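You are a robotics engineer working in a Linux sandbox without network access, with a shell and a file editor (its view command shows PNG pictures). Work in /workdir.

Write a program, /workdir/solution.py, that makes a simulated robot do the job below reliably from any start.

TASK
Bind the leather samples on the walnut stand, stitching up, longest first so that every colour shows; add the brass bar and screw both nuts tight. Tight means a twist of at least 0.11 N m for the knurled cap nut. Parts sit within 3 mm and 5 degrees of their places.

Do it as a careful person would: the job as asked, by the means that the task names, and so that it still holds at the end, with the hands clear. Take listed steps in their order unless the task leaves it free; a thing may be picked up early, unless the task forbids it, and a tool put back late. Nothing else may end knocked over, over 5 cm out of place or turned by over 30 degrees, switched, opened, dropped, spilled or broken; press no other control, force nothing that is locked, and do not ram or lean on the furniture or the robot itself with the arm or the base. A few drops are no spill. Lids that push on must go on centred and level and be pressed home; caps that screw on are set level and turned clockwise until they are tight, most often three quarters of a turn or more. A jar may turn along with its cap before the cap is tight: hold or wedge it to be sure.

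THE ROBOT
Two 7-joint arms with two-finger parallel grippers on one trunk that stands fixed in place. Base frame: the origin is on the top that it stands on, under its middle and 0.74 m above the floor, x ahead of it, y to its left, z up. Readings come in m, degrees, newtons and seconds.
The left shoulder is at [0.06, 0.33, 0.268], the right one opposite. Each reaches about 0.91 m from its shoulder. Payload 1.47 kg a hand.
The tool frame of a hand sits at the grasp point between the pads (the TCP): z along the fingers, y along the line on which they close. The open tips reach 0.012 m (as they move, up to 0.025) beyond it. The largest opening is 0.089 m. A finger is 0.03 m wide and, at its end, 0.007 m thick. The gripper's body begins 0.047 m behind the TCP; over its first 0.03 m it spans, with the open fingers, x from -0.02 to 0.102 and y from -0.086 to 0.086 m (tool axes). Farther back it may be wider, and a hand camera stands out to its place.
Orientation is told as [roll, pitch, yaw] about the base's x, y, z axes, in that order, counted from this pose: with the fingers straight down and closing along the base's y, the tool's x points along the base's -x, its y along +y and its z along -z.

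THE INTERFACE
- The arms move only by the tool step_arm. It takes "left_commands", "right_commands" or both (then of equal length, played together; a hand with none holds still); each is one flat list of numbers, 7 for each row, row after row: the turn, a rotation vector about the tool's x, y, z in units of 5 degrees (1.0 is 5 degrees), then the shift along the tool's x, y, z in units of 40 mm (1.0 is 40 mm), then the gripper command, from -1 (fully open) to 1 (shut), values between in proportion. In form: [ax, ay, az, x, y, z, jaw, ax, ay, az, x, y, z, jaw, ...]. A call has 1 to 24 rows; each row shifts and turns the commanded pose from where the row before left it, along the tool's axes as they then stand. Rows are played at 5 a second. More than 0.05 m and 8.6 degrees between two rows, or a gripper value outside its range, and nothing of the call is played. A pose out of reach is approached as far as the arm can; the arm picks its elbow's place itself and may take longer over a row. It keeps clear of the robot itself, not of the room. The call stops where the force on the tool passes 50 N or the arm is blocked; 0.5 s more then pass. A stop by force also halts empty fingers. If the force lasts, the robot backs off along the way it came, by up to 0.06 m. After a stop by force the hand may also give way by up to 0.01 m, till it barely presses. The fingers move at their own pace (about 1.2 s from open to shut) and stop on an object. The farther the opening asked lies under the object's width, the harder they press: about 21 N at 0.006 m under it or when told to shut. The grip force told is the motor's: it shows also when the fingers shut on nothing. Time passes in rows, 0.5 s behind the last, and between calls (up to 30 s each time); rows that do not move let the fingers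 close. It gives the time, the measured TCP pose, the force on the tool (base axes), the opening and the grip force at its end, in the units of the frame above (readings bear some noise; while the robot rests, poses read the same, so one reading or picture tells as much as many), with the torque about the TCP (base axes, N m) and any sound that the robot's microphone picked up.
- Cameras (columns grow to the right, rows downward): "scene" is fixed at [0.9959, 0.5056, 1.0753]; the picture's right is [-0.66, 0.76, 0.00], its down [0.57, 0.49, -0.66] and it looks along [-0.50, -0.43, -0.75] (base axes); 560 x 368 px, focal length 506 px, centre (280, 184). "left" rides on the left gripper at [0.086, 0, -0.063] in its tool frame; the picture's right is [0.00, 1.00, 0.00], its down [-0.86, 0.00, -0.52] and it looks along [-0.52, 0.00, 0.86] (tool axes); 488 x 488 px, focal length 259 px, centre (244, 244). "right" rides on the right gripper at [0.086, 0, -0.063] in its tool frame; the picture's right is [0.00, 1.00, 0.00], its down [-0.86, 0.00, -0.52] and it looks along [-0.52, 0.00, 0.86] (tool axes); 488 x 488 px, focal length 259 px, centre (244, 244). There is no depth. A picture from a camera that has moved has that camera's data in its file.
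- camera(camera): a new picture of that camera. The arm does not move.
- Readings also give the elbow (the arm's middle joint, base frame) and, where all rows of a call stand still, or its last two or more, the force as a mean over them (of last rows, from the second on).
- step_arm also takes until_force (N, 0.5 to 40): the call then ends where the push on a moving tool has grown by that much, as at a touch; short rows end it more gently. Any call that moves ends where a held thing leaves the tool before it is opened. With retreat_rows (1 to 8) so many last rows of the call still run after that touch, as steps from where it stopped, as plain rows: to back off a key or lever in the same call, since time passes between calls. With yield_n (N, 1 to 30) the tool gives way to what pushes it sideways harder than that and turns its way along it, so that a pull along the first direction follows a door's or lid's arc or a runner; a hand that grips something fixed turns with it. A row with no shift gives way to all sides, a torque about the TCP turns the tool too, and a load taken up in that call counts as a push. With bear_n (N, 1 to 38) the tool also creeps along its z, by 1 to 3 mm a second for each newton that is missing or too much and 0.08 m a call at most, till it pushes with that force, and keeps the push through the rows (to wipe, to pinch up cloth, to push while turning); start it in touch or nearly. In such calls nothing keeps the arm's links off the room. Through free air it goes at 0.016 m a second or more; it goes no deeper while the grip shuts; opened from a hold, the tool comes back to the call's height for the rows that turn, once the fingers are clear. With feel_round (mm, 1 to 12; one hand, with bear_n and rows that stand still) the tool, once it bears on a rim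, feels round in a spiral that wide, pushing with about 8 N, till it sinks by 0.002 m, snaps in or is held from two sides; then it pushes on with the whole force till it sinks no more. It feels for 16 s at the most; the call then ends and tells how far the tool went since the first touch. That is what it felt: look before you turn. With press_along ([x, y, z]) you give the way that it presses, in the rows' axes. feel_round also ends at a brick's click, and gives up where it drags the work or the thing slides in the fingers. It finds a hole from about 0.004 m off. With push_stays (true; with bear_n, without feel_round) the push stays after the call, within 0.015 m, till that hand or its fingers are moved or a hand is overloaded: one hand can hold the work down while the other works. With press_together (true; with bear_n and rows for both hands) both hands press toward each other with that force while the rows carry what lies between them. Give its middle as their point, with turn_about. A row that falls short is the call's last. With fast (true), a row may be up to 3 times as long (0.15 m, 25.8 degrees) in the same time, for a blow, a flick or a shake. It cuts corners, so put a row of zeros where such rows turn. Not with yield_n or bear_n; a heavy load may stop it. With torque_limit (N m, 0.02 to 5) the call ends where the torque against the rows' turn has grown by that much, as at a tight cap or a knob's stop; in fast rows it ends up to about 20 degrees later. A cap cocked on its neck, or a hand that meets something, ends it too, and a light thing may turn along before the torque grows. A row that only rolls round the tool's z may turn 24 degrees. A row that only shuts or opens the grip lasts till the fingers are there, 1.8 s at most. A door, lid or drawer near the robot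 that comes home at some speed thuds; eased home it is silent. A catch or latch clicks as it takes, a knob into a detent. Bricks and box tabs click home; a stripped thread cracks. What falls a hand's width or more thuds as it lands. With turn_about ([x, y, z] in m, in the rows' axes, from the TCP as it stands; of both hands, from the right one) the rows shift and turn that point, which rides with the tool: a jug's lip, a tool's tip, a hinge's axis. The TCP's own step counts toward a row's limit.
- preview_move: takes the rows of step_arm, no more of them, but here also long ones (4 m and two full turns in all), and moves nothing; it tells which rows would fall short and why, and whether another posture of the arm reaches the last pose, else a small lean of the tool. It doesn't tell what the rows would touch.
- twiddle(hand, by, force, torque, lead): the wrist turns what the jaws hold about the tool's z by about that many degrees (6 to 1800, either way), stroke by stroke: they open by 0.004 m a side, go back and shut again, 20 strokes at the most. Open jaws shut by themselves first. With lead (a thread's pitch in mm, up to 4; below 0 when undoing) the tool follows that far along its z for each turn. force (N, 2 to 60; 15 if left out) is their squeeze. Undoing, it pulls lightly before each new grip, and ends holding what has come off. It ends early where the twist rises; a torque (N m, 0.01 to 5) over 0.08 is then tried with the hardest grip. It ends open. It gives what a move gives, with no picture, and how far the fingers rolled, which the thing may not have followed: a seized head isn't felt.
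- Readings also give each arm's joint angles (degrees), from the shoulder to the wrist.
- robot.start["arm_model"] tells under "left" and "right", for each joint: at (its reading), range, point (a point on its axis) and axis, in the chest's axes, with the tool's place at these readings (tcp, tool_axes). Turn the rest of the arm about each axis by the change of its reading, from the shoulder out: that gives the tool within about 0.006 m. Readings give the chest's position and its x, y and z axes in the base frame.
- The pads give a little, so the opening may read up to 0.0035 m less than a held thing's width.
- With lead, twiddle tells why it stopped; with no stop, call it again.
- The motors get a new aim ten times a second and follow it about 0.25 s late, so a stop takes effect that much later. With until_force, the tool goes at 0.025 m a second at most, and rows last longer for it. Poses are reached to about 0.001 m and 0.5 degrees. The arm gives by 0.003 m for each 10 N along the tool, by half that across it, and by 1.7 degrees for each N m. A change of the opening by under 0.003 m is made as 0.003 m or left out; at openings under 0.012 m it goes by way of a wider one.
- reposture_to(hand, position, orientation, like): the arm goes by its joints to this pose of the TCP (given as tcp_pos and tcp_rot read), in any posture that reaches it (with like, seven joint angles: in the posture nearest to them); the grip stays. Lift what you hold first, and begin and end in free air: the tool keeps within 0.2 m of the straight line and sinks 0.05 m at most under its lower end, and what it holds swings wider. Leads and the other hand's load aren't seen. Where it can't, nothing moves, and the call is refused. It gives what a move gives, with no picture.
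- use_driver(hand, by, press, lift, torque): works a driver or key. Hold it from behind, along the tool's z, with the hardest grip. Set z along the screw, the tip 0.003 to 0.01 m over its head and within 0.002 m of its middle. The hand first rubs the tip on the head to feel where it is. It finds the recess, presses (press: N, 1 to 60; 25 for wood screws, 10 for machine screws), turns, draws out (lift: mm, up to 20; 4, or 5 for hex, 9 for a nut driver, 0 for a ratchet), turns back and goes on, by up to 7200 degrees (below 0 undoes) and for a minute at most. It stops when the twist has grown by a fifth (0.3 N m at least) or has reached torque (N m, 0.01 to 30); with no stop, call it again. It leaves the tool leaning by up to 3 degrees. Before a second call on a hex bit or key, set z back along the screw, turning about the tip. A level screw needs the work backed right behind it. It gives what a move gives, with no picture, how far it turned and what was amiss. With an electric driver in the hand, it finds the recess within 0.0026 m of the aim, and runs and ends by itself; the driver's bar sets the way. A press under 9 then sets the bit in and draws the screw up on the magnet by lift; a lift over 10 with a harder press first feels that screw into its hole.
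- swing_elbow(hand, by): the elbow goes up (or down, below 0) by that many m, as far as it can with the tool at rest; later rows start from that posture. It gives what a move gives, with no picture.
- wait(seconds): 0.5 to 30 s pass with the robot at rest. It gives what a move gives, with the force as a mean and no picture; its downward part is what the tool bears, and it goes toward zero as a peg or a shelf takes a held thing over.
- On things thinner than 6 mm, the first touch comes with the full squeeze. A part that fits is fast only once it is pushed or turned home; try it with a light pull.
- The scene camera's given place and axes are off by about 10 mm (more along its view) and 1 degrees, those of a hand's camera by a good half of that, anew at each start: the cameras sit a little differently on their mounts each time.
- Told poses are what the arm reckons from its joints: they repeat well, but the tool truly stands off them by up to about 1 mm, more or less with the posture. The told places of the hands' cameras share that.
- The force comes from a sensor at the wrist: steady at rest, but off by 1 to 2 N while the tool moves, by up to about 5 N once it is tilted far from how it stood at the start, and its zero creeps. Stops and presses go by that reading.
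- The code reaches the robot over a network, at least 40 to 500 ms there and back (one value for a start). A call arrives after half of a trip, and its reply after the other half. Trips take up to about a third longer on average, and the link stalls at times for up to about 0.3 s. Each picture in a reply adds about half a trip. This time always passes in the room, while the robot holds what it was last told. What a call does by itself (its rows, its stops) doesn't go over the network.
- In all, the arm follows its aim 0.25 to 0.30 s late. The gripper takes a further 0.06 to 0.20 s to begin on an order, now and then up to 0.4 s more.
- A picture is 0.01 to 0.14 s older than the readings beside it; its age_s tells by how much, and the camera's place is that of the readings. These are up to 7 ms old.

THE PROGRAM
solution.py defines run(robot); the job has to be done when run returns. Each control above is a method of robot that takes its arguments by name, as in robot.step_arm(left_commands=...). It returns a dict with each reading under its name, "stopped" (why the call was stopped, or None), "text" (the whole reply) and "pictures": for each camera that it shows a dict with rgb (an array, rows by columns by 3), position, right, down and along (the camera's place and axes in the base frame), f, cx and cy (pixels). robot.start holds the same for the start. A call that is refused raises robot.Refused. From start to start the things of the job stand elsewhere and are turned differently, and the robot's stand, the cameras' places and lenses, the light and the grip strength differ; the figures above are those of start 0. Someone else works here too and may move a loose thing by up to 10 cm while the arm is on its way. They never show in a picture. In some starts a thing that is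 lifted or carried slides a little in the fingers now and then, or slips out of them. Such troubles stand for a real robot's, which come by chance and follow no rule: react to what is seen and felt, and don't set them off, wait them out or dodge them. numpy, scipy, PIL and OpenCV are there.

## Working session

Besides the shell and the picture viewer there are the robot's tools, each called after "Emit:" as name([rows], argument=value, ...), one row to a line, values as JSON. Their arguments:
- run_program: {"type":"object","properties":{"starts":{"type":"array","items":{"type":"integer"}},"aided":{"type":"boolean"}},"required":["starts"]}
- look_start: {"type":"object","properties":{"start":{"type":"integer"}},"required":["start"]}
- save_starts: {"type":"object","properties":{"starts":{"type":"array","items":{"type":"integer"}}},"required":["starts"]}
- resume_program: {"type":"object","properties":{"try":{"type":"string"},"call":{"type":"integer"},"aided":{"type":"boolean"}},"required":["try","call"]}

Start 0 reads:
time: 0.0
left_tcp_pos: [0.3701, 0.1251, 0.3596]
left_tcp_rot: [-0.1, 0.2, -0.1]
left_contact_force: [0.0, 0.0, 0.0]
left_ft_torque: [0.0, 0.0, 0.0]
left_gripper_width: 0.0888
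left_finger_force: 0.0
left_joint angles: [56.3, -21.5, -18.3, 115.4, -6.4, 85.3, -140.3]
left_elbow: [0.04, 0.39, 0.5591]
right_tcp_pos: [0.55, -0.3303, 0.2167]
right_tcp_rot: [0.0, -0.1, -0.1]
right_contact_force: [0.0, 0.0, 0.0]
right_ft_torque: [0.0, 0.0, 0.0]
right_gripper_width: 0.0888
right_finger_force: 0.2
right_joint angles: [104.8, -40.2, -87.9, 110.9, -41.8, 75.4, -149.7]
right_elbow: [0.159, -0.4981, 0.493]
chest position: [0.0, -0.0001, 0.2681]
chest axes: [[1.0, 0.0, 0.0], [0.0, 1.0, 0.0], [0.0, 0.0, 1.0]]
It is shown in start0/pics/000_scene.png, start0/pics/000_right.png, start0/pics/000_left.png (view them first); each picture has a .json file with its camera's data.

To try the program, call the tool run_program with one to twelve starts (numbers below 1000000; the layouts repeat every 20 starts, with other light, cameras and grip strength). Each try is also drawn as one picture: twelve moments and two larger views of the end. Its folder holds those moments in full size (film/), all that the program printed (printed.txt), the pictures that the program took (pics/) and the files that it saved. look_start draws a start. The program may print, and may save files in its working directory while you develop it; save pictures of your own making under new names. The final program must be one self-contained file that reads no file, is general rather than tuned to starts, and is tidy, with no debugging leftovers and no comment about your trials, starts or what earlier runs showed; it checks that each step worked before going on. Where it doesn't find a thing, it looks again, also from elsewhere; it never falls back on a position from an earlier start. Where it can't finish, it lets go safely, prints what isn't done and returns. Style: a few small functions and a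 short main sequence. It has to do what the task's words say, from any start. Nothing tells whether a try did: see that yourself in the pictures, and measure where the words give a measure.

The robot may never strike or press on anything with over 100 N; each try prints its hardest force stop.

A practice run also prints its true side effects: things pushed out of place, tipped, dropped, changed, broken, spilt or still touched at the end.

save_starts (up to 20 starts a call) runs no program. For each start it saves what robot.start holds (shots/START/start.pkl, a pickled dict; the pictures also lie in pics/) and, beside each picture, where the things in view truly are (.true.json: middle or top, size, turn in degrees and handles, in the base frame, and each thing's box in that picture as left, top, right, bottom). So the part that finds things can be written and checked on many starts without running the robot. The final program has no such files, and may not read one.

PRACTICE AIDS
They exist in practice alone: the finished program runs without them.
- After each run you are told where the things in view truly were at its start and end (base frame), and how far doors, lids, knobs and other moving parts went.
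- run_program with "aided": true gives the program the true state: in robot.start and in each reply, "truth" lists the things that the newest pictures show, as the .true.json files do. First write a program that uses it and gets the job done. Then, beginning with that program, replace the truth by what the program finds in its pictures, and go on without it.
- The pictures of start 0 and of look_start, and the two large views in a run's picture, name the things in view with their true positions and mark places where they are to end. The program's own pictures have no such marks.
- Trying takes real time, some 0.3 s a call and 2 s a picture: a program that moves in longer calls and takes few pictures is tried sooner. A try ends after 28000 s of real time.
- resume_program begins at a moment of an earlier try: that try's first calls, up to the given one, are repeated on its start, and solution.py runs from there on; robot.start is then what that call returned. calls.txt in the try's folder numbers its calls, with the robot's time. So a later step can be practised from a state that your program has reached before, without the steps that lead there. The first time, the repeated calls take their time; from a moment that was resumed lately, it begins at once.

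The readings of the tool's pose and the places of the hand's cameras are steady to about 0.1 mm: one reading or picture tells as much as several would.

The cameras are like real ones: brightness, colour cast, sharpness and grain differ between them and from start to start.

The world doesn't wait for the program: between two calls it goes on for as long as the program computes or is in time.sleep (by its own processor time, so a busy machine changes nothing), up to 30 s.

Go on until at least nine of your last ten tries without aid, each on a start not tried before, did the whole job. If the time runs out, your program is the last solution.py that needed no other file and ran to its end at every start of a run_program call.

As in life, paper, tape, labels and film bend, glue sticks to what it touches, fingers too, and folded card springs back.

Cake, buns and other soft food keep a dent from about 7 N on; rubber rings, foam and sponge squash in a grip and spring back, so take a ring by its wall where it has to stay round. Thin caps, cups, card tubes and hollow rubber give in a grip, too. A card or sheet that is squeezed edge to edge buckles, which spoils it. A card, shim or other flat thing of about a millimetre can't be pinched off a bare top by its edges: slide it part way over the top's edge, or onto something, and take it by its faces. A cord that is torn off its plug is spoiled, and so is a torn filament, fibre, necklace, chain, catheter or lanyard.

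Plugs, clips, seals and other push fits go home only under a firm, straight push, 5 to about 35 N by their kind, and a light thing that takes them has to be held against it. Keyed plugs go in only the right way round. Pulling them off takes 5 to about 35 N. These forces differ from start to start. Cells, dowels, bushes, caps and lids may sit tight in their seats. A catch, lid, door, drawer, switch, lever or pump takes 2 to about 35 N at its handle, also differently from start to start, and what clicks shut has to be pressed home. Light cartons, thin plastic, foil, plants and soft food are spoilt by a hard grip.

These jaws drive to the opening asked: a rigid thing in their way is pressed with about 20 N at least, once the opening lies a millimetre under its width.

```bash
cd /workdir; ls -laR . | head -50; cat start0/pics/*.json; nproc; python3 -c "import cv2, scipy, numpy; print(cv2.__version__, scipy.__version__, numpy.__version__)"
```

```text
.:
total 16
drwxr-xr-x  4 agent agent 4096 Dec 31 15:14 .
drwxr-xr-x 22 root  root  4096 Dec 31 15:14 ..
drwxr-xr-x  2 agent agent 4096 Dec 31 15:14 pics
drwxr-xr-x  3 agent agent 4096 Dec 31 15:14 start0

./pics:
total 8
drwxr-xr-x 2 agent agent 4096 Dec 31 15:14 .
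drwxr-xr-x 4 agent agent 4096 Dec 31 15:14 ..

./start0:
total 12
drwxr-xr-x 3 agent agent 4096 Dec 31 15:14 .
drwxr-xr-x 4 agent agent 4096 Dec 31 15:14 ..
drwxr-xr-x 2 agent agent 4096 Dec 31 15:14 pics

./start0/pics:
total 888
drwxr-xr-x 2 agent agent   4096 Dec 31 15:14 .
drwxr-xr-x 3 agent agent   4096 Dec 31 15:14 ..
-rw-r--r-- 1 agent agent    196 Jan  1  1970 000_left.json
-rw-r--r-- 1 agent agent 287962 Jan  1  1970 000_left.png
-rw-r--r-- 1 agent agent    195 Jan  1  1970 000_right.json
-rw-r--r-- 1 agent agent 272938 Jan  1  1970 000_right.png
-rw-r--r-- 1 agent agent    193 Jan  1  1970 000_scene.json
-rw-r--r-- 1 agent agent 320188 Jan  1  1970 000_scene.png
{"position": [0.284, 0.1245, 0.4232], "right": [0.0019, 1.0, -0.0007], "down": [0.8573, -0.0013, 0.5147], "along": [0.5147, -0.0015, -0.8573], "f": 258.7, "cx": 244.0, "cy": 244.0, "age_s": 0.044}{"position": [0.4633, -0.3296, 0.2805], "right": [0.002, 1.0, 0.001], "down": [0.8544, -0.0022, 0.5197], "along": [0.5197, -0.0002, -0.8544], "f": 258.7, "cx": 244.0, "cy": 244.0, "age_s": 0.039}{"position": [0.9959, 0.5056, 1.0753], "right": [-0.6557, 0.755, 0.0], "down": [0.5693, 0.4944, -0.6569], "along": [-0.496, -0.4307, -0.754], "f": 505.5, "cx": 280.0, "cy": 184.0, "age_s": 0.1}2
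4.12.0 1.16.1 2.3.5
```

View /workdir/start0/pics/000_scene.png

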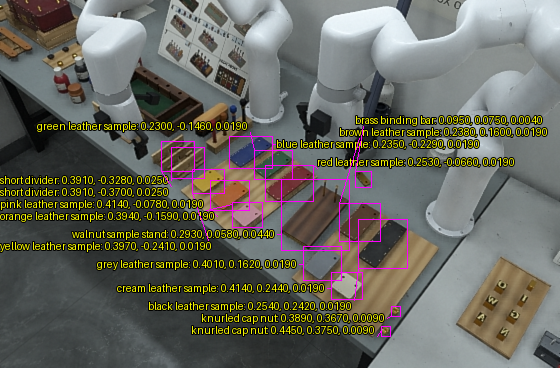

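View /workdir/start0/pics/000_right.png

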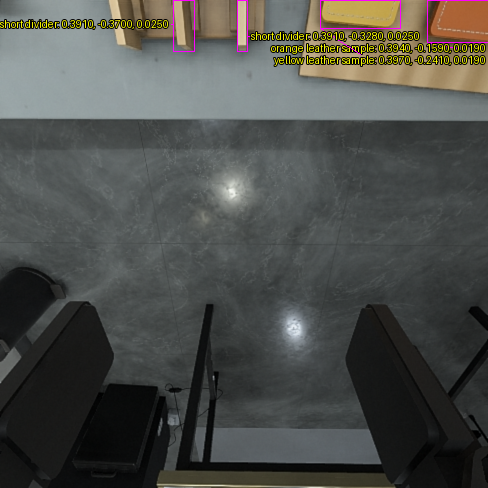

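View /workdir/start0/pics/000_left.png

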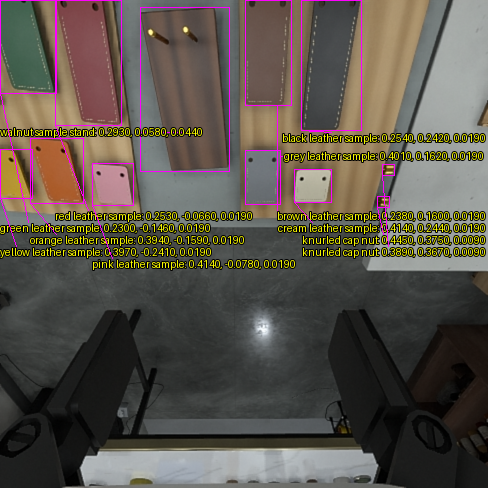

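Emit:
save_starts(starts=[0,1,2,3,4,5,6,7,8,9,10,11,12,13,14,15,16,17,18,19])

```text
shots/0: start.pkl, pics/000_scene.true.json, pics/000_right.true.json, pics/000_left.true.json
shots/1: start.pkl, pics/000_scene.true.json, pics/000_right.true.json, pics/000_left.true.json
shots/2: start.pkl, pics/000_scene.true.json, pics/000_right.true.json, pics/000_left.true.json
shots/3: start.pkl, pics/000_scene.true.json, pics/000_right.true.json, pics/000_left.true.json
shots/4: start.pkl, pics/000_scene.true.json, pics/000_right.true.json, pics/000_left.true.json
shots/5: start.pkl, pics/000_scene.true.json, pics/000_right.true.json, pics/000_left.true.json
shots/6: start.pkl, pics/000_scene.true.json, pics/000_right.true.json, pics/000_left.true.json
shots/7: start.pkl, pics/000_scene.true.json, pics/000_right.true.json, pics/000_left.true.json
shots/8: start.pkl, pics/000_scene.true.json, pics/000_right.true.json, pics/000_left.true.json
shots/9: start.pkl, pics/000_scene.true.json, pics/000_right.true.json, pics/000_left.true.json
shots/10: start.pkl, pics/000_scene.true.json, pics/000_right.true.json, pics/000_left.true.json
shots/11: start.pkl, pics/000_scene.true.json, pics/000_right.true.json, pics/000_left.true.json
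shots/12: start.pkl, pics/000_scene.true.json, pics/000_right.true.json, pics/000_left.true.json
shots/13: start.pkl, pics/000_scene.true.json, pics/000_right.true.json, pics/000_left.true.json
shots/14: start.pkl, pics/000_scene.true.json, pics/000_right.true.json, pics/000_left.true.json
shots/15: start.pkl, pics/000_scene.true.json, pics/000_right.true.json, pics/000_left.true.json
shots/16: start.pkl, pics/000_scene.true.json, pics/000_right.true.json, pics/000_left.true.json
shots/17: start.pkl, pics/000_scene.true.json, pics/000_right.true.json, pics/000_left.true.json
shots/18: start.pkl, pics/000_scene.true.json, pics/000_right.true.json, pics/000_left.true.json
shots/19: start.pkl, pics/000_scene.true.json, pics/000_right.true.json, pics/000_left.true.json
```

Emit:
look_start(start=1)

```text
time: 0.0
left_tcp_pos: [0.3642, 0.1421, 0.324]
left_tcp_rot: [0.0, -0.1, -0.1]
left_contact_force: [0.0, 0.0, 0.0]
left_ft_torque: [0.0, 0.0, 0.0]
left_gripper_width: 0.0888
left_finger_force: 0.1
left_joint angles: [50.8, -24.7, -15.3, 124.1, -6.4, 79.8, -142.1]
left_elbow: [0.022, 0.3978, 0.5551]
right_tcp_pos: [0.5498, -0.3302, 0.324]
right_tcp_rot: [0.0, -0.1, 0.0]
right_contact_force: [0.0, 0.0, 0.0]
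right_ft_torque: [0.0, 0.0, 0.0]
right_gripper_width: 0.0888
right_finger_force: 0.0
right_joint angles: [105.1, -34.8, -81.9, 96.8, -34.4, 88.9, -154.3]
right_elbow: [0.1519, -0.4721, 0.513]
chest position: [0.0001, 0.0001, 0.2681]
chest axes: [[1.0, 0.0, 0.0], [0.0, 1.0, 0.0], [0.0, 0.0, 1.0]]
pictures: runs/002_start1/pics/000_scene.png, runs/002_start1/pics/000_right.png, runs/002_start1/pics/000_left.png
```

```bash
cd /workdir; cat shots/0/pics/000_scene.true.json; echo; cat shots/0/pics/000_left.true.json | head -c 1500; echo; ls shots/0/pics; python3 -c "
import pickle
s=pickle.load(open('shots/0/start.pkl','rb'))
for k,v in s.items():
    if k=='pictures':
        for c,p in v.items(): print(c,{a:(b if a!='rgb' else b.shape) for a,b in p.items()})
    else: print(k,repr(v))
"
```

```text
{"time_s": 0.0, "things": [{"name": "walnut sample stand", "centre": [0.293, 0.058, 0.044], "size": [0.09, 0.19, 0.087], "yaw": 94.0, "tilt": 0, "foot_top_z": [0.0, 0.087], "box": [281, 179, 349, 250]}, {"name": "black leather sample", "centre": [0.254, 0.242, 0.019], "size": [0.054, 0.152, 0.005], "yaw": 91.0, "tilt": 0, "foot_top_z": [0.016, 0.021], "box": [358, 219, 407, 268]}, {"name": "red leather sample", "centre": [0.253, -0.066, 0.019], "size": [0.054, 0.141, 0.005], "yaw": 86.0, "tilt": 0, "foot_top_z": [0.016, 0.021], "box": [265, 165, 313, 201]}, {"name": "blue leather sample", "centre": [0.235, -0.229, 0.019], "size": [0.054, 0.13, 0.005], "yaw": 86.0, "tilt": 0, "foot_top_z": [0.016, 0.021], "box": [229, 136, 272, 168]}, {"name": "brown leather sample", "centre": [0.238, 0.16, 0.019], "size": [0.054, 0.119, 0.005], "yaw": 91.0, "tilt": 0, "foot_top_z": [0.016, 0.021], "box": [339, 203, 380, 241]}, {"name": "green leather sample", "centre": [0.23, -0.146, 0.019], "size":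 [0.054, 0.108, 0.005], "yaw": 86.0, "tilt": 0, "foot_top_z": [0.016, 0.021], "box": [254, 150, 292, 179]}, {"name": "orange leather sample", "centre": [0.394, -0.159, 0.019], "size": [0.054, 0.097, 0.005], "yaw": 86.0, "tilt": 0, "foot_top_z": [0.016, 0.021], "box": [210, 180, 249, 210]}, {"name": "grey leather sample", "centre": [0.401, 0.162, 0.019], "size": [0.054, 0.086, 0.005], "yaw": 91.0, "tilt": 0, "foot_top_z": [0.016, 0.021], "box": [303, 246, 341, 280]}, {"name": "yellow leather sample", "centre": [0.397, -0.241, 0.019], "size": [0.054, 0.075, 0.005], "yaw": 86.0, "tilt": 0, "foot_top_z": [0.016, 0.021], "box": [192, 169, 224, 193]}, {"name": "pink leather sample", "centre": [0.414, -0.078, 0.019], "size": [0.054, 0.064, 0.005], "yaw": 86.0, "tilt": 0, "foot_top_z": [0.016, 0.021], "box": [232, 202, 262, 227]}, {"name": "cream leather sample", "centre": [0.414, 0.244, 0.019], "size": [0.054, 0.053, 0.005], "yaw": 91.0, "tilt": 0, "foot_top_z": [0.016, 0.021], "box": [331, 272, 362, 299]}, {"name": "brass binding bar", "centre": [0.095, 0.075, 0.004], "size": [0.054, 0.022, 0.008], "yaw": 69.0, "tilt": 0, "foot_top_z": [0.0, 0.008], "box": [355, 171, 371, 187]}, {"name": "knurled cap nut", "centre": [0.445, 0.375, 0.009], "size": [0.017, 0.017, 0.014], "yaw": 2.0, "tilt": 88, "foot_top_z": [-0.003, 0.02], "box": [381, 326, 390, 336]}, {"name": "knurled cap nut", "centre": [0.389, 0.367, 0.009], "size": [0.017, 0.017, 0.014], "yaw": 173.0, "tilt": 88, "foot_top_z": [-0.003, 0.02], "box": [391, 306, 400, 316]}, {"name": "short divider", "centre": [0.391, -0.328, 0.025], "size": [0.117, 0.006, 0.034], "yaw": -180.0, "tilt": 0, "foot_top_z": [0.008, 0.042], "box": [171, 147, 204, 178]}, {"name": "short divider", "centre": [0.391, -0.37, 0.025], "size": [0.117, 0.006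, 0.034], "yaw": -180.0, "tilt": 0, "foot_top_z": [0.008, 0.042], "box": [161, 141, 194, 171]}]}
{"time_s": 0.0, "things": [{"name": "walnut sample stand", "centre": [0.293, 0.058, 0.044], "size": [0.09, 0.19, 0.087], "yaw": 94.0, "tilt": 0, "foot_top_z": [0.0, 0.087], "box": [140, 7, 229, 171]}, {"name": "black leather sample", "centre": [0.254, 0.242, 0.019], "size": [0.054, 0.152, 0.005], "yaw": 91.0, "tilt": 0, "foot_top_z": [0.016, 0.021], "box": [301, 0, 361, 130]}, {"name": "red leather sample", "centre": [0.253, -0.066, 0.019], "size": [0.054, 0.141, 0.005], "yaw": 86.0, "tilt": 0, "foot_top_z": [0.016, 0.021], "box": [55, 0, 121, 125]}, {"name": "blue leather sample", "centre": [0.235, -0.229, 0.019], "size": [0.054, 0.13, 0.005], "yaw": 86.0, "tilt": 0, "foot_top_z": [0.016, 0.021]}, {"name": "brown leather sample", "centre": [0.238, 0.16, 0.019], "size": [0.054, 0.119, 0.005], "yaw": 91.0, "tilt": 0, "foot_top_z": [0.016, 0.021], "box": [245, 0, 291, 105]}, {"name": "green leather sample", "centre": [0.23, -0.146, 0.019], "size": [0.054, 0.108, 0.005], "yaw": 86.0, "tilt": 0, "foot_top_z": [0.016, 0.021], "box": [0, 0, 56, 93]}, {"name": "orange leather sample", "centre": [0.394, -0.159, 0.019], "size": [0.054, 0.097, 0.005], "yaw": 86.0, "tilt": 0, "foot_top_z": [0.016, 0.021], "box": [30, 138, 83, 203]}, {"name": "grey leather sample", "centre": [0.401, 0.162, 0.019], "size": [0.054, 0.086, 0.005], "yaw": 91.0, "tilt": 0, "foot_top_z": [0.016, 0.021], "box": [245, 150, 280, 204]}, {"name": "yellow leather sample", "centre": [0.397, -0.241, 0.019], "size": [0
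000_left.json
000_left.png
000_left.true.json
000_right.json
000_right.png
000_right.true.json
000_scene.json
000_scene.png
000_scene.true.json
stopped None
text 'time: 0.0\nleft_tcp_pos: [0.3701, 0.1251, 0.3596]\nleft_tcp_rot: [-0.1, 0.2, -0.1]\nleft_contact_force: [0.0, 0.0, 0.0]\nleft_ft_torque: [0.0, 0.0, 0.0]\nleft_gripper_width: 0.0888\nleft_finger_force: 0.0\nleft_joint angles: [56.3, -21.5, -18.3, 115.4, -6.4, 85.3, -140.3]\nleft_elbow: [0.04, 0.39, 0.5591]\nright_tcp_pos: [0.55, -0.3303, 0.2167]\nright_tcp_rot: [0.0, -0.1, -0.1]\nright_contact_force: [0.0, 0.0, 0.0]\nright_ft_torque: [0.0, 0.0, 0.0]\nright_gripper_width: 0.0888\nright_finger_force: 0.2\nright_joint angles: [104.8, -40.2, -87.9, 110.9, -41.8, 75.4, -149.7]\nright_elbow: [0.159, -0.4981, 0.493]\nchest position: [0.0, -0.0001, 0.2681]\nchest axes: [[1.0, 0.0, 0.0], [0.0, 1.0, 0.0], [0.0, 0.0, 1.0]]'
time 0.0
left_tcp_pos [0.3701, 0.1251, 0.3596]
left_tcp_rot [-0.1, 0.2, -0.1]
left_contact_force [0.0, 0.0, 0.0]
left_ft_torque [0.0, 0.0, 0.0]
left_gripper_width 0.0888
left_finger_force 0.0
left_joint angles [56.3, -21.5, -18.3, 115.4, -6.4, 85.3, -140.3]
left_elbow [0.04, 0.39, 0.5591]
right_tcp_pos [0.55, -0.3303, 0.2167]
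right_tcp_rot [0.0, -0.1, -0.1]
right_contact_force [0.0, 0.0, 0.0]
right_ft_torque [0.0, 0.0, 0.0]
right_gripper_width 0.0888
right_finger_force 0.2
right_joint angles [104.8, -40.2, -87.9, 110.9, -41.8, 75.4, -149.7]
right_elbow [0.159, -0.4981, 0.493]
chest position [0.0, -0.0001, 0.2681]
chest axes [[1.0, 0.0, 0.0], [0.0, 1.0, 0.0], [0.0, 0.0, 1.0]]
scene {'position': array([0.9959, 0.5056, 1.0753]), 'right': array([-0.6557,  0.755 ,  0.    ]), 'down': array([ 0.5693,  0.4944, -0.6569]), 'along': array([-0.496 , -0.4307, -0.754 ]), 'f': 505.5, 'cx': 280.0, 'cy': 184.0, 'age_s': 0.1, 'rgb': (368, 560, 3)}
right {'position': array([ 0.4633, -0.3296,  0.2805]), 'right': array([0.002, 1.   , 0.001]), 'down': array([ 0.8544, -0.0022,  0.5197]), 'along': array([ 5.197e-01, -2.000e-04, -8.544e-01]), 'f': 258.7, 'cx': 244.0, 'cy': 244.0, 'age_s': 0.039, 'rgb': (488, 488, 3)}
left {'position': array([0.284 , 0.1245, 0.4232]), 'right': array([ 1.9e-03,  1.0e+00, -7.0e-04]), 'down': array([ 0.8573, -0.0013,  0.5147]), 'along': array([ 0.5147, -0.0015, -0.8573]), 'f': 258.7, 'cx': 244.0, 'cy': 244.0, 'age_s': 0.044, 'rgb': (488, 488, 3)}
arm_model {'left': {'at': [56.29, -21.54, -18.27, 115.43, -6.43, 85.26, -140.3], 'range': [[-175.0, 175.0], [-116.0, 118.0], [-175.0, 175.0], [-3.0, 181.0], [-175.0, 175.0], [-95.0, 178.0], [-175.0, 175.0]], 'point': [[0.06, 0.33, 0.0], [0.06, 0.33, 0.0], [0.0003, 0.4195, 0.2726], [0.0397, 0.39, 0.2909], [0.3127, 0.1744, 0.3386], [0.3127, 0.1744, 0.3386], [0.3708, 0.1256, 0.2415]], 'axis': [[0.0, 0.0, -1.0], [0.8319, 0.555, 0.0], [0.2038, -0.3054, -0.9302], [0.6281, 0.7696, -0.1151], [-0.7657, 0.6376, 0.0846], [0.6396, 0.7687, -0.0035], [0.0037, 0.0014, 1.0]], 'slides': [False, False, False, False, False, False, False], 'tcp': [0.3702, 0.1254, 0.0917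], 'tool_axes': [[-1.0, 0.0011, 0.0037], [0.0011, 1.0, -0.0014], [-0.0037, -0.0014, -1.0]]}, 'right': {'at': [104.84, -40.22, -87.85, 110.89, -41.84, 75.44, -149.69], 'range': [[-175.0, 175.0], [-116.0, 118.0], [-175.0, 175.0], [-3.0, 181.0], [-175.0, 175.0], [-95.0, 178.0], [-175.0, 175.0]], 'point': [[0.06, -0.33, 0.0], [0.06, -0.33, 0.0], [0.1085, -0.5129, 0.2238], [0.1588, -0.498, 0.225], [0.4838, -0.3684, 0.1955], [0.4838, -0.3684, 0.1955], [0.5497, -0.3301, 0.0986]], 'axis': [[0.0, 0.0, 1.0], [-0.9666, -0.2561, 0.0], [0.1654, -0.6242, 0.7636], [-0.2316, 0.728, 0.6452], [0.8367, 0.4875, -0.2497], [-0.5037, 0.8639, -0.0009], [0.002, 0.0001, -1.0]], 'slides': [False, False, False, False, False, False, False], 'tcp': [0.55, -0.3301, -0.0512], 'tool_axes': [[-1.0, 0.0013, -0.002], [0.0013, 1.0, 0.0001], [0.002, 0.0001, -1.0]]}}
```

View /workdir/runs/002_start1/pics/000_scene.png

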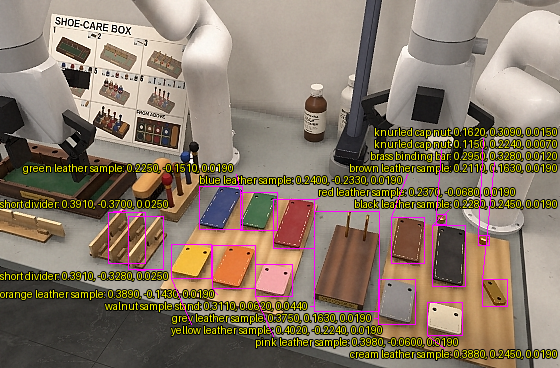

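```bash
cd /workdir; cat > tab.py <<'E'
import json,pickle,sys
for s in range(20):
    T={}
    allt=[]
    for c in ['scene','left','right']:
        for t in json.load(open(f'shots/{s}/pics/000_{c}.true.json'))['things']:
            k=(t['name'],tuple(t['centre']))
            if k not in T: T[k]=t
    st=pickle.load(open(f'shots/{s}/start.pkl','rb'))
    print('== start',s,'L',st['left_tcp_pos'],'R',st['right_tcp_pos'],'chest',st['chest position'],'scene',st['pictures']['scene']['position'],st['pictures']['scene']['f'],st['pictures']['left']['f'],st['pictures']['right']['f'])
    for t in T.values():
        if 'divider' in t['name']: continue
        print('   ',t['name'][:14].ljust(14),t['centre'],t['size'],t['yaw'],t['tilt'],t['foot_top_z'], {k:v for k,v in t.items() if k not in('name','centre','size','yaw','tilt','foot_top_z','box')} or '')
E
python3 tab.py | head -180
```

```text
== start 0 L [0.3701, 0.1251, 0.3596] R [0.55, -0.3303, 0.2167] chest [0.0, -0.0001, 0.2681] scene [0.9959 0.5056 1.0753] 505.5 258.7 258.7
    walnut sample  [0.293, 0.058, 0.044] [0.09, 0.19, 0.087] 94.0 0 [0.0, 0.087] 
    black leather  [0.254, 0.242, 0.019] [0.054, 0.152, 0.005] 91.0 0 [0.016, 0.021] 
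    red leather sa [0.253, -0.066, 0.019] [0.054, 0.141, 0.005] 86.0 0 [0.016, 0.021] 
    blue leather s [0.235, -0.229, 0.019] [0.054, 0.13, 0.005] 86.0 0 [0.016, 0.021] 
    brown leather  [0.238, 0.16, 0.019] [0.054, 0.119, 0.005] 91.0 0 [0.016, 0.021] 
    green leather  [0.23, -0.146, 0.019] [0.054, 0.108, 0.005] 86.0 0 [0.016, 0.021] 
    orange leather [0.394, -0.159, 0.019] [0.054, 0.097, 0.005] 86.0 0 [0.016, 0.021] 
    grey leather s [0.401, 0.162, 0.019] [0.054, 0.086, 0.005] 91.0 0 [0.016, 0.021] 
    yellow leather [0.397, -0.241, 0.019] [0.054, 0.075, 0.005] 86.0 0 [0.016, 0.021] 
    pink leather s [0.414, -0.078, 0.019] [0.054, 0.064, 0.005] 86.0 0 [0.016, 0.021] 
    cream leather  [0.414, 0.244, 0.019] [0.054, 0.053, 0.005] 91.0 0 [0.016, 0.021] 
    brass binding  [0.095, 0.075, 0.004] [0.054, 0.022, 0.008] 69.0 0 [0.0, 0.008] 
    knurled cap nu [0.445, 0.375, 0.009] [0.017, 0.017, 0.014] 2.0 88 [-0.003, 0.02] 
    knurled cap nu [0.389, 0.367, 0.009] [0.017, 0.017, 0.014] 173.0 88 [-0.003, 0.02] 
== start 1 L [0.3642, 0.1421, 0.324] R [0.5498, -0.3302, 0.324] chest [0.0001, 0.0001, 0.2681] scene [0.9861 0.1365 0.7143] 496.7 258.7 258.7
    walnut sample  [0.311, 0.062, 0.044] [0.09, 0.19, 0.087] 91.0 0 [0.0, 0.087] 
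    black leather  [0.228, 0.245, 0.019] [0.054, 0.152, 0.005] 90.0 0 [0.016, 0.021] 
    red leather sa [0.237, -0.068, 0.019] [0.054, 0.141, 0.005] 93.0 0 [0.016, 0.021] 
    blue leather s [0.24, -0.233, 0.019] [0.054, 0.13, 0.005] 93.0 0 [0.016, 0.021] 
    brown leather  [0.211, 0.163, 0.019] [0.054, 0.119, 0.005] 90.0 0 [0.016, 0.021] 
    green leather  [0.225, -0.151, 0.019] [0.054, 0.108, 0.005] 93.0 0 [0.016, 0.021] 
    orange leather [0.389, -0.143, 0.019] [0.054, 0.097, 0.005] 93.0 0 [0.016, 0.021] 
    grey leather s [0.375, 0.163, 0.019] [0.054, 0.086, 0.005] 90.0 0 [0.016, 0.021] 
    yellow leather [0.402, -0.224, 0.019] [0.054, 0.075, 0.005] 93.0 0 [0.016, 0.021] 
    pink leather s [0.398, -0.06, 0.019] [0.054, 0.064, 0.005] 93.0 0 [0.016, 0.021] 
    cream leather  [0.388, 0.245, 0.019] [0.054, 0.053, 0.005] 90.0 0 [0.016, 0.021] 
    brass binding  [0.295, 0.328, 0.012] [0.054, 0.022, 0.008] -155.0 0 [0.008, 0.016] 
    knurled cap nu [0.115, 0.224, 0.007] [0.017, 0.017, 0.014] 176.0 0 [0.0, 0.014] 
    knurled cap nu [0.162, 0.309, 0.015] [0.017, 0.017, 0.014] -49.0 0 [0.008, 0.022] 
== start 2 L [0.3728, 0.1214, 0.3165] R [0.5501, -0.3301, 0.3166] chest [-0.0001, 0.0, 0.2681] scene [0.9249 0.0123 0.8131] 473.4 258.7 258.7
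    walnut sample  [0.27, 0.052, 0.044] [0.09, 0.19, 0.087] 97.0 0 [0.0, 0.087] 
    black leather  [0.23, 0.246, 0.019] [0.054, 0.152, 0.005] 90.0 0 [0.016, 0.021] 
    red leather sa [0.22, -0.06, 0.019] [0.054, 0.141, 0.005] 90.0 0 [0.016, 0.021] 
    blue leather s [0.215, -0.224, 0.019] [0.054, 0.13, 0.005] 90.0 0 [0.016, 0.021] 
    brown leather  [0.214, 0.164, 0.019] [0.054, 0.119, 0.005] 90.0 0 [0.016, 0.021] 
    green leather  [0.204, -0.142, 0.019] [0.054, 0.108, 0.005] 90.0 0 [0.016, 0.021] 
    orange leather [0.368, -0.142, 0.019] [0.054, 0.097, 0.005] 90.0 0 [0.016, 0.021] 
    grey leather s [0.377, 0.164, 0.019] [0.054, 0.086, 0.005] 90.0 0 [0.016, 0.021] 
    yellow leather [0.377, -0.224, 0.019] [0.054, 0.075, 0.005] 90.0 0 [0.016, 0.021] 
    pink leather s [0.382, -0.06, 0.019] [0.054, 0.064, 0.005] 90.0 0 [0.016, 0.021] 
    cream leather  [0.391, 0.246, 0.019] [0.054, 0.053, 0.005] 90.0 0 [0.016, 0.021] 
    brass binding  [0.212, 0.352, 0.012] [0.054, 0.022, 0.008] -141.0 0 [0.008, 0.016] 
    knurled cap nu [0.488, 0.169, 0.007] [0.017, 0.017, 0.014] 18.0 0 [0.0, 0.014] 
    knurled cap nu [0.415, 0.066, 0.007] [0.017, 0.017, 0.014] 80.0 0 [0.0, 0.014] 
== start 3 L [0.4397, 0.1458, 0.2637] R [0.5495, -0.3301, 0.2635] chest [-0.0002, -0.0, 0.2681] scene [ 0.8962 -0.178   0.7858] 480.7 258.7 258.7
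    walnut sample  [0.244, 0.055, 0.044] [0.09, 0.19, 0.087] 88.0 0 [0.0, 0.087] 
    black leather  [0.228, 0.245, 0.019] [0.054, 0.152, 0.005] 90.0 0 [0.016, 0.021] 
    red leather sa [0.214, -0.062, 0.019] [0.054, 0.141, 0.005] 84.0 0 [0.016, 0.021] 
    blue leather s [0.193, -0.225, 0.019] [0.054, 0.13, 0.005] 84.0 0 [0.016, 0.021] 
    brown leather  [0.211, 0.163, 0.019] [0.054, 0.119, 0.005] 90.0 0 [0.016, 0.021] 
    green leather  [0.19, -0.142, 0.019] [0.054, 0.108, 0.005] 84.0 0 [0.016, 0.021] 
    orange leather [0.353, -0.158, 0.019] [0.054, 0.097, 0.005] 84.0 0 [0.016, 0.021] 
    grey leather s [0.375, 0.163, 0.019] [0.054, 0.086, 0.005] 90.0 0 [0.016, 0.021] 
    yellow leather [0.354, -0.24, 0.019] [0.054, 0.075, 0.005] 84.0 0 [0.016, 0.021] 
    pink leather s [0.375, -0.077, 0.019] [0.054, 0.064, 0.005] 84.0 0 [0.016, 0.021] 
    cream leather  [0.388, 0.245, 0.019] [0.054, 0.053, 0.005] 90.0 0 [0.016, 0.021] 
    brass binding  [0.315, 0.321, 0.012] [0.054, 0.022, 0.008] 127.0 0 [0.008, 0.016] 
    knurled cap nu [0.461, 0.348, 0.007] [0.017, 0.017, 0.014] -21.0 0 [0.0, 0.014] 
    knurled cap nu [0.095, 0.175, 0.007] [0.017, 0.017, 0.014] 69.0 0 [0.0, 0.014] 
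== start 4 L [0.3558, 0.1636, 0.3305] R [0.5498, -0.3302, 0.3308] chest [-0.0001, -0.0001, 0.268] scene [0.8086 0.0953 0.921 ] 422.5 258.7 258.7
    walnut sample  [0.231, 0.046, 0.044] [0.09, 0.19, 0.087] 93.0 0 [0.0, 0.087] 
    black leather  [0.24, 0.234, 0.019] [0.054, 0.152, 0.005] 91.0 0 [0.016, 0.021] 
    red leather sa [0.185, -0.081, 0.019] [0.054, 0.141, 0.005] 91.0 0 [0.016, 0.021] 
    blue leather s [0.184, -0.245, 0.019] [0.054, 0.13, 0.005] 91.0 0 [0.016, 0.021] 
    brown leather  [0.224, 0.152, 0.019] [0.054, 0.119, 0.005] 91.0 0 [0.016, 0.021] 
    green leather  [0.171, -0.163, 0.019] [0.054, 0.108, 0.005] 91.0 0 [0.016, 0.021] 
    orange leather [0.336, -0.159, 0.019] [0.054, 0.097, 0.005] 91.0 0 [0.016, 0.021] 
    grey leather s [0.388, 0.153, 0.019] [0.054, 0.086, 0.005] 91.0 0 [0.016, 0.021] 
    yellow leather [0.347, -0.241, 0.019] [0.054, 0.075, 0.005] 91.0 0 [0.016, 0.021] 
    pink leather s [0.347, -0.077, 0.019] [0.054, 0.064, 0.005] 91.0 0 [0.016, 0.021] 
    cream leather  [0.401, 0.235, 0.019] [0.054, 0.053, 0.005] 91.0 0 [0.016, 0.021] 
    brass binding  [0.453, 0.318, 0.012] [0.054, 0.022, 0.008] 75.0 0 [0.008, 0.016] 
    knurled cap nu [0.164, 0.325, 0.015] [0.017, 0.017, 0.014] -30.0 0 [0.008, 0.022] 
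    knurled cap nu [0.328, 0.367, 0.007] [0.017, 0.017, 0.014] 134.0 0 [0.0, 0.014] 
    sample board   [0.308, 0.234, 0.008] [0.232, 0.31, 0.016] 91.0 0 [0.0, 0.016] 
== start 5 L [0.4392, 0.1462, 0.2698] R [0.5497, -0.3302, 0.2698] chest [-0.0001, 0.0, 0.2679] scene [0.2104 0.6887 0.7743] 485.3 258.7 258.7
    walnut sample  [0.282, 0.062, 0.044] [0.09, 0.19, 0.087] 87.0 0 [0.0, 0.087] 
    black leather  [0.241, 0.247, 0.019] [0.054, 0.152, 0.005] 91.0 0 [0.016, 0.021] 
    red leather sa [0.23, -0.079, 0.019] [0.054, 0.141, 0.005] 89.0 0 [0.016, 0.021] 
    blue leather s [0.222, -0.243, 0.019] [0.054, 0.13, 0.005] 89.0 0 [0.016, 0.021] 
    brown leather  [0.226, 0.164, 0.019] [0.054, 0.119, 0.005] 91.0 0 [0.016, 0.021] 
    green leather  [0.212, -0.161, 0.019] [0.054, 0.108, 0.005] 89.0 0 [0.016, 0.021] 
    orange leather [0.376, -0.164, 0.019] [0.054, 0.097, 0.005] 89.0 0 [0.016, 0.021] 
    grey leather s [0.39, 0.167, 0.019] [0.054, 0.086, 0.005] 91.0 0 [0.016, 0.021] 
    yellow leather [0.384, -0.246, 0.019] [0.054, 0.075, 0.005] 89.0 0 [0.016, 0.021] 
    pink leather s [0.391, -0.082, 0.019] [0.054, 0.064, 0.005] 89.0 0 [0.016, 0.021] 
    cream leather  [0.402, 0.249, 0.019] [0.054, 0.053, 0.005] 91.0 0 [0.016, 0.021] 
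    brass binding  [0.093, 0.125, 0.004] [0.054, 0.022, 0.008] -95.0 0 [0.0, 0.008] 
    knurled cap nu [0.26, 0.351, 0.015] [0.017, 0.017, 0.014] -84.0 0 [0.008, 0.022] 
    knurled cap nu [0.177, 0.31, 0.015] [0.017, 0.017, 0.014] -13.0 0 [0.008, 0.022] 
== start 6 L [0.4162, 0.2014, 0.2976] R [0.5497, -0.3302, 0.2974] chest [0.0, -0.0001, 0.2679] scene [ 1.0168 -0.1472  0.6603] 505.5 258.7 258.7
    walnut sample  [0.23, 0.065, 0.044] [0.09, 0.19, 0.087] 90.0 0 [0.0, 0.087] 
    black leather  [0.228, 0.245, 0.019] [0.054, 0.152, 0.005] 90.0 0 [0.016, 0.021] 
    red leather sa [0.242, -0.072, 0.019] [0.054, 0.141, 0.005] 90.0 0 [0.016, 0.021] 
    blue leather s [0.237, -0.236, 0.019] [0.054, 0.13, 0.005] 90.0 0 [0.016, 0.021] 
    brown leather  [0.211, 0.163, 0.019] [0.054, 0.119, 0.005] 90.0 0 [0.016, 0.021] 
    green leather  [0.226, -0.154, 0.019] [0.054, 0.108, 0.005] 90.0 0 [0.016, 0.021] 
    orange leather [0.39, -0.154, 0.019] [0.054, 0.097, 0.005] 90.0 0 [0.016, 0.021] 
    grey leather s [0.375, 0.163, 0.019] [0.054, 0.086, 0.005] 90.0 0 [0.016, 0.021] 
    yellow leather [0.399, -0.236, 0.019] [0.054, 0.075, 0.005] 90.0 0 [0.016, 0.021] 
    pink leather s [0.404, -0.072, 0.019] [0.054, 0.064, 0.005] 90.0 0 [0.016, 0.021] 
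    cream leather  [0.388, 0.245, 0.019] [0.054, 0.053, 0.005] 90.0 0 [0.016, 0.021] 
    brass binding  [0.467, 0.295, 0.004] [0.054, 0.022, 0.008] 93.0 0 [0.0, 0.008] 
    knurled cap nu [0.292, 0.371, 0.009] [0.017, 0.017, 0.014] -5.0 88 [-0.004, 0.021] 
    knurled cap nu [0.249, 0.303, 0.015] [0.017, 0.017, 0.014] 179.0 0 [0.008, 0.022] 
== start 7 L [0.4157, 0.2034, 0.2811] R [0.4337, -0.3306, 0.2809] chest [0.0001, -0.0001, 0.2681] scene [0.8682 0.2528 0.696 ] 464.6 258.7 258.7
    walnut sample  [0.232, 0.069, 0.044] [0.09, 0.19, 0.087] 90.0 0 [0.0, 0.087] 
    black leather  [0.228, 0.245, 0.019] [0.054, 0.152, 0.005] 90.0 0 [0.016, 0.021] 
    red leather sa [0.182, -0.034, 0.019] [0.054, 0.141, 0.005] 91.0 0 [0.016, 0.021] 
    blue leather s [0.18, -0.198, 0.019] [0.054, 0.13, 0.005] 91.0 0 [0.016, 0.021] 
    brown leather  [0.212, 0.163, 0.019] [0.054, 0.119, 0.005] 90.0 0 [0.016, 0.021] 
    green leather  [0.167, -0.117, 0.019] [0.054, 0.108, 0.005] 91.0 0 [0.016, 0.021] 
    orange leather [0.332, -0.113, 0.019] [0.054, 0.097, 0.005] 91.0 0 [0.016, 0.021] 
    grey leather s [0.375, 0.163, 0.019] [0.054, 0.086, 0.005] 90.0 0 [0.016, 0.021] 
    yellow leather [0.343, -0.195, 0.019] [0.054, 0.075, 0.005] 91.0 0 [0.016, 0.021] 
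    pink leather s [0.343, -0.031, 0.019] [0.054, 0.064, 0.005] 91.0 0 [0.016, 0.021] 
    cream leather  [0.388, 0.245, 0.019] [0.054, 0.053, 0.005] 90.0 0 [0.016, 0.021] 
    brass binding  [0.072, 0.149, 0.004] [0.054, 0.022, 0.008] -122.0 0 [0.0, 0.008] 
    knurled cap nu [0.269, 0.296, 0.015] [0.017, 0.017, 0.014] 75.0 0 [0.008, 0.022] 
    knurled cap nu [0.183, 0.37, 0.011] [0.017, 0.017, 0.014] 99.0 33 [-0.001, 0.022] 
    red dauber     [0.281, -0.33, 0.058] [0.022, 0.022, 0.104] 90.0 0 [0.006, 0.11] 
== start 8 L [0.3645, 0.1422, 0.3691] R [0.5499, -0.3299, 0.2163] chest [0.0, 0.0001, 0.268] scene [ 0.8415 -0.0646  0.8764] 497.6 258.7 258.7
    walnut sample  [0.288, 0.046, 0.044] [0.09, 0.19, 0.087] 87.0 0 [0.0, 0.087] 
    black leather  [0.243, 0.243, 0.019] [0.054, 0.152, 0.005] 86.0 0 [0.016, 0.021] 
    red leather sa [0.226, -0.094, 0.019] [0.054, 0.141, 0.005] 89.0 0 [0.016, 0.021] 
    blue leather s [0.219, -0.258, 0.019] [0.054, 0.13, 0.005] 89.0 0 [0.016, 0.021] 
    brown leather  [0.221, 0.162, 0.019] [0.054, 0.119, 0.005] 86.0 0 [0.016, 0.021] 
    green leather  [0.209, -0.176, 0.019] [0.054, 0.108, 0.005] 89.0 0 [0.016, 0.021] 
    orange leather [0.373, -0.177, 0.019] [0.054, 0.097, 0.005] 89.0 0 [0.016, 0.021] 
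    grey leather s [0.384, 0.152, 0.019] [0.054, 0.086, 0.005] 86.0 0 [0.016, 0.021] 
    yellow leather [0.381, -0.259, 0.019] [0.054, 0.075, 0.005] 89.0 0 [0.016, 0.021] 
    pink leather s [0.388, -0.095, 0.019] [0.054, 0.064, 0.005] 89.0 0 [0.016, 0.021] 
    cream leather  [0.403, 0.233, 0.019] [0.054, 0.053, 0.005] 86.0 0 [0.016, 0.021] 
    brass binding  [0.09, 0.164, 0.004] [0.054, 0.022, 0.008] 49.0 0 [0.0, 0.008] 
    knurled cap nu [0.177, 0.392, 0.007] [0.017, 0.017, 0.014] 111.0 180 [0.0, 0.014] 
    knurled cap nu [0.443, 0.34, 0.015] [0.017, 0.017, 0.014] -131.0 0 [0.008, 0.022] 
== start 9 L [0.3808, 0.0921, 0.35] R [0.6653, -0.3303, 0.2164] chest [-0.0002, 0.0, 0.2681] scene [ 0.9886 -0.0922  0.8307] 479.6 258.7 258.7
    walnut sample  [0.312, 0.046, 0.044] [0.09, 0.19, 0.087] 91.0 0 [0.0, 0.087] 
    black leather  [0.228, 0.245, 0.019] [0.054, 0.152, 0.005] 90.0 0 [0.016, 0.021] 
    red leather sa [0.177, -0.076, 0.019] [0.054, 0.141, 0.005] 92.0 0 [0.016, 0.021] 
    blue leather s [0.178, -0.24, 0.019] [0.054, 0.13, 0.005] 92.0 0 [0.016, 0.021] 
    brown leather  [0.211, 0.163, 0.019] [0.054, 0.119, 0.005] 90.0 0 [0.016, 0.021] 
    green leather  [0.164, -0.158, 0.019] [0.054, 0.108, 0.005] 92.0 0 [0.016, 0.021] 
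    orange leather [0.328, -0.152, 0.019] [0.054, 0.097, 0.005] 92.0 0 [0.016, 0.021] 
    grey leather s [0.375, 0.163, 0.019] [0.054, 0.086, 0.005] 90.0 0 [0.016, 0.021] 
    yellow leather [0.34, -0.234, 0.019] [0.054, 0.075, 0.005] 92.0 0 [0.016, 0.021] 
    pink leather s [0.339, -0.07, 0.019] [0.054, 0.064, 0.005] 92.0 0 [0.016, 0.021] 
    cream leather  [0.388, 0.245, 0.019] [0.054, 0.053, 0.005] 90.0 0 [0.016, 0.021] 
    brass binding  [0.174, 0.363, 0.011] [0.054, 0.022, 0.008] 168.0 29 [0.0, 0.023] 
    knurled cap nu [0.47, 0.244, 0.007] [0.017, 0.017, 0.014] -68.0 0 [0.0, 0.014] 
    knurled cap nu [0.48, 0.2, 0.007] [0.017, 0.017, 0.014] -19.0 0 [0.0, 0.014] 
== start 10 L [0.3733, 0.1183, 0.3648] R [0.5499, -0.3293, 0.2165] chest [0.0, 0.0, 0.268] scene [ 0.897  -0.191   0.7837] 460.5 258.7 258.7
    walnut sample  [0.302, 0.06, 0.044] [0.09, 0.19, 0.087] 89.0 0 [0.0, 0.087] 
    black leather  [0.252, 0.242, 0.019] [0.054, 0.152, 0.005] 91.0 0 [0.016, 0.021] 
    red leather sa [0.217, -0.08, 0.019] [0.054, 0.141, 0.005] 90.0 0 [0.016, 0.021] 
    blue leather s [0.211, -0.244, 0.019] [0.054, 0.13, 0.005] 90.0 0 [0.016, 0.021] 
    brown leather  [0.237, 0.16, 0.019] [0.054, 0.119, 0.005] 91.0 0 [0.016, 0.021] 
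    green leather  [0.2, -0.162, 0.019] [0.054, 0.108, 0.005] 90.0 0 [0.016, 0.021] 
    orange leather [0.365, -0.162, 0.019] [0.054, 0.097, 0.005] 90.0 0 [0.016, 0.021] 
    grey leather s [0.401, 0.163, 0.019] [0.054, 0.086, 0.005] 91.0 0 [0.016, 0.021] 
    yellow leather [0.374, -0.244, 0.019] [0.054, 0.075, 0.005] 90.0 0 [0.016, 0.021] 
    pink leather s [0.379, -0.081, 0.019] [0.054, 0.064, 0.005] 90.0 0 [0.016, 0.021] 
    cream leather  [0.413, 0.245, 0.019] [0.054, 0.053, 0.005] 91.0 0 [0.016, 0.021] 
    brass binding  [0.176, 0.319, 0.012] [0.054, 0.022, 0.008] 152.0 0 [0.008, 0.016] 
    knurled cap nu [0.092, 0.057, 0.007] [0.017, 0.017, 0.014] -71.0 0 [0.0, 0.014] 
    knurled cap nu [0.436, 0.375, 0.009] [0.017, 0.017, 0.014] 179.0 88 [0.0, 0.018] 
== start 11 L [0.3744, 0.1137, 0.3689] R [0.5497, -0.331, 0.2161] chest [-0.0001, -0.0001, 0.2681] scene [ 1.0115 -0.1353  0.6414] 505.5 258.7 258.7
    walnut sample  [0.231, 0.046, 0.044] [0.09, 0.19, 0.087] 87.0 0 [0.0, 0.087] 
    black leather  [0.228, 0.245, 0.019] [0.054, 0.152, 0.005] 90.0 0 [0.016, 0.021] 
    red leather sa [0.229, -0.074, 0.019] [0.054, 0.141, 0.005] 94.0 0 [0.016, 0.021] 
    blue leather s [0.236, -0.238, 0.019] [0.054, 0.13, 0.005] 94.0 0 [0.016, 0.021] 
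    brown leather  [0.211, 0.163, 0.019] [0.054, 0.119, 0.005] 90.0 0 [0.016, 0.021] 
    green leather  [0.219, -0.157, 0.019] [0.054, 0.108, 0.005] 94.0 0 [0.016, 0.021] 
    orange leather [0.383, -0.145, 0.019] [0.054, 0.097, 0.005] 94.0 0 [0.016, 0.021] 
    grey leather s [0.375, 0.163, 0.019] [0.054, 0.086, 0.005] 90.0 0 [0.016, 0.021] 
    yellow leather [0.398, -0.226, 0.019] [0.054, 0.075, 0.005] 94.0 0 [0.016, 0.021] 
    pink leather s [0.39, -0.062, 0.019] [0.054, 0.064, 0.005] 94.0 0 [0.016, 0.021] 
    cream leather  [0.388, 0.245, 0.019] [0.054, 0.053, 0.005] 90.0 0 [0.016, 0.021] 
    brass binding  [0.177, 0.347, 0.012] [0.054, 0.022, 0.008] -178.0 0 [0.008, 0.016] Traceback (most recent call last):
  File "/workdir/tab.py", line 13, in <module>
    print('   ',t['name'][:14].ljust(14),t['centre'],t['size'],t['yaw'],t['tilt'],t['foot_top_z'], {k:v for k,v in t.items() if k not in('name','centre','size','yaw','tilt','foot_top_z','box')} or '')
    ~~~~~^^^^^^^^^^^^^^^^^^^^^^^^^^^^^^^^^^^^^^^^^^^^^^^^^^^^^^^^^^^^^^^^^^^^^^^^^^^^^^^^^^^^^^^^^^^^^^^^^^^^^^^^^^^^^^^^^^^^^^^^^^^^^^^^^^^^^^^^^^^^^^^^^^^^^^^^^^^^^^^^^^^^^^^^^^^^^^^^^^^^^^^^^^^^^^^
BrokenPipeError: [Errno 32] Broken pipe
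```

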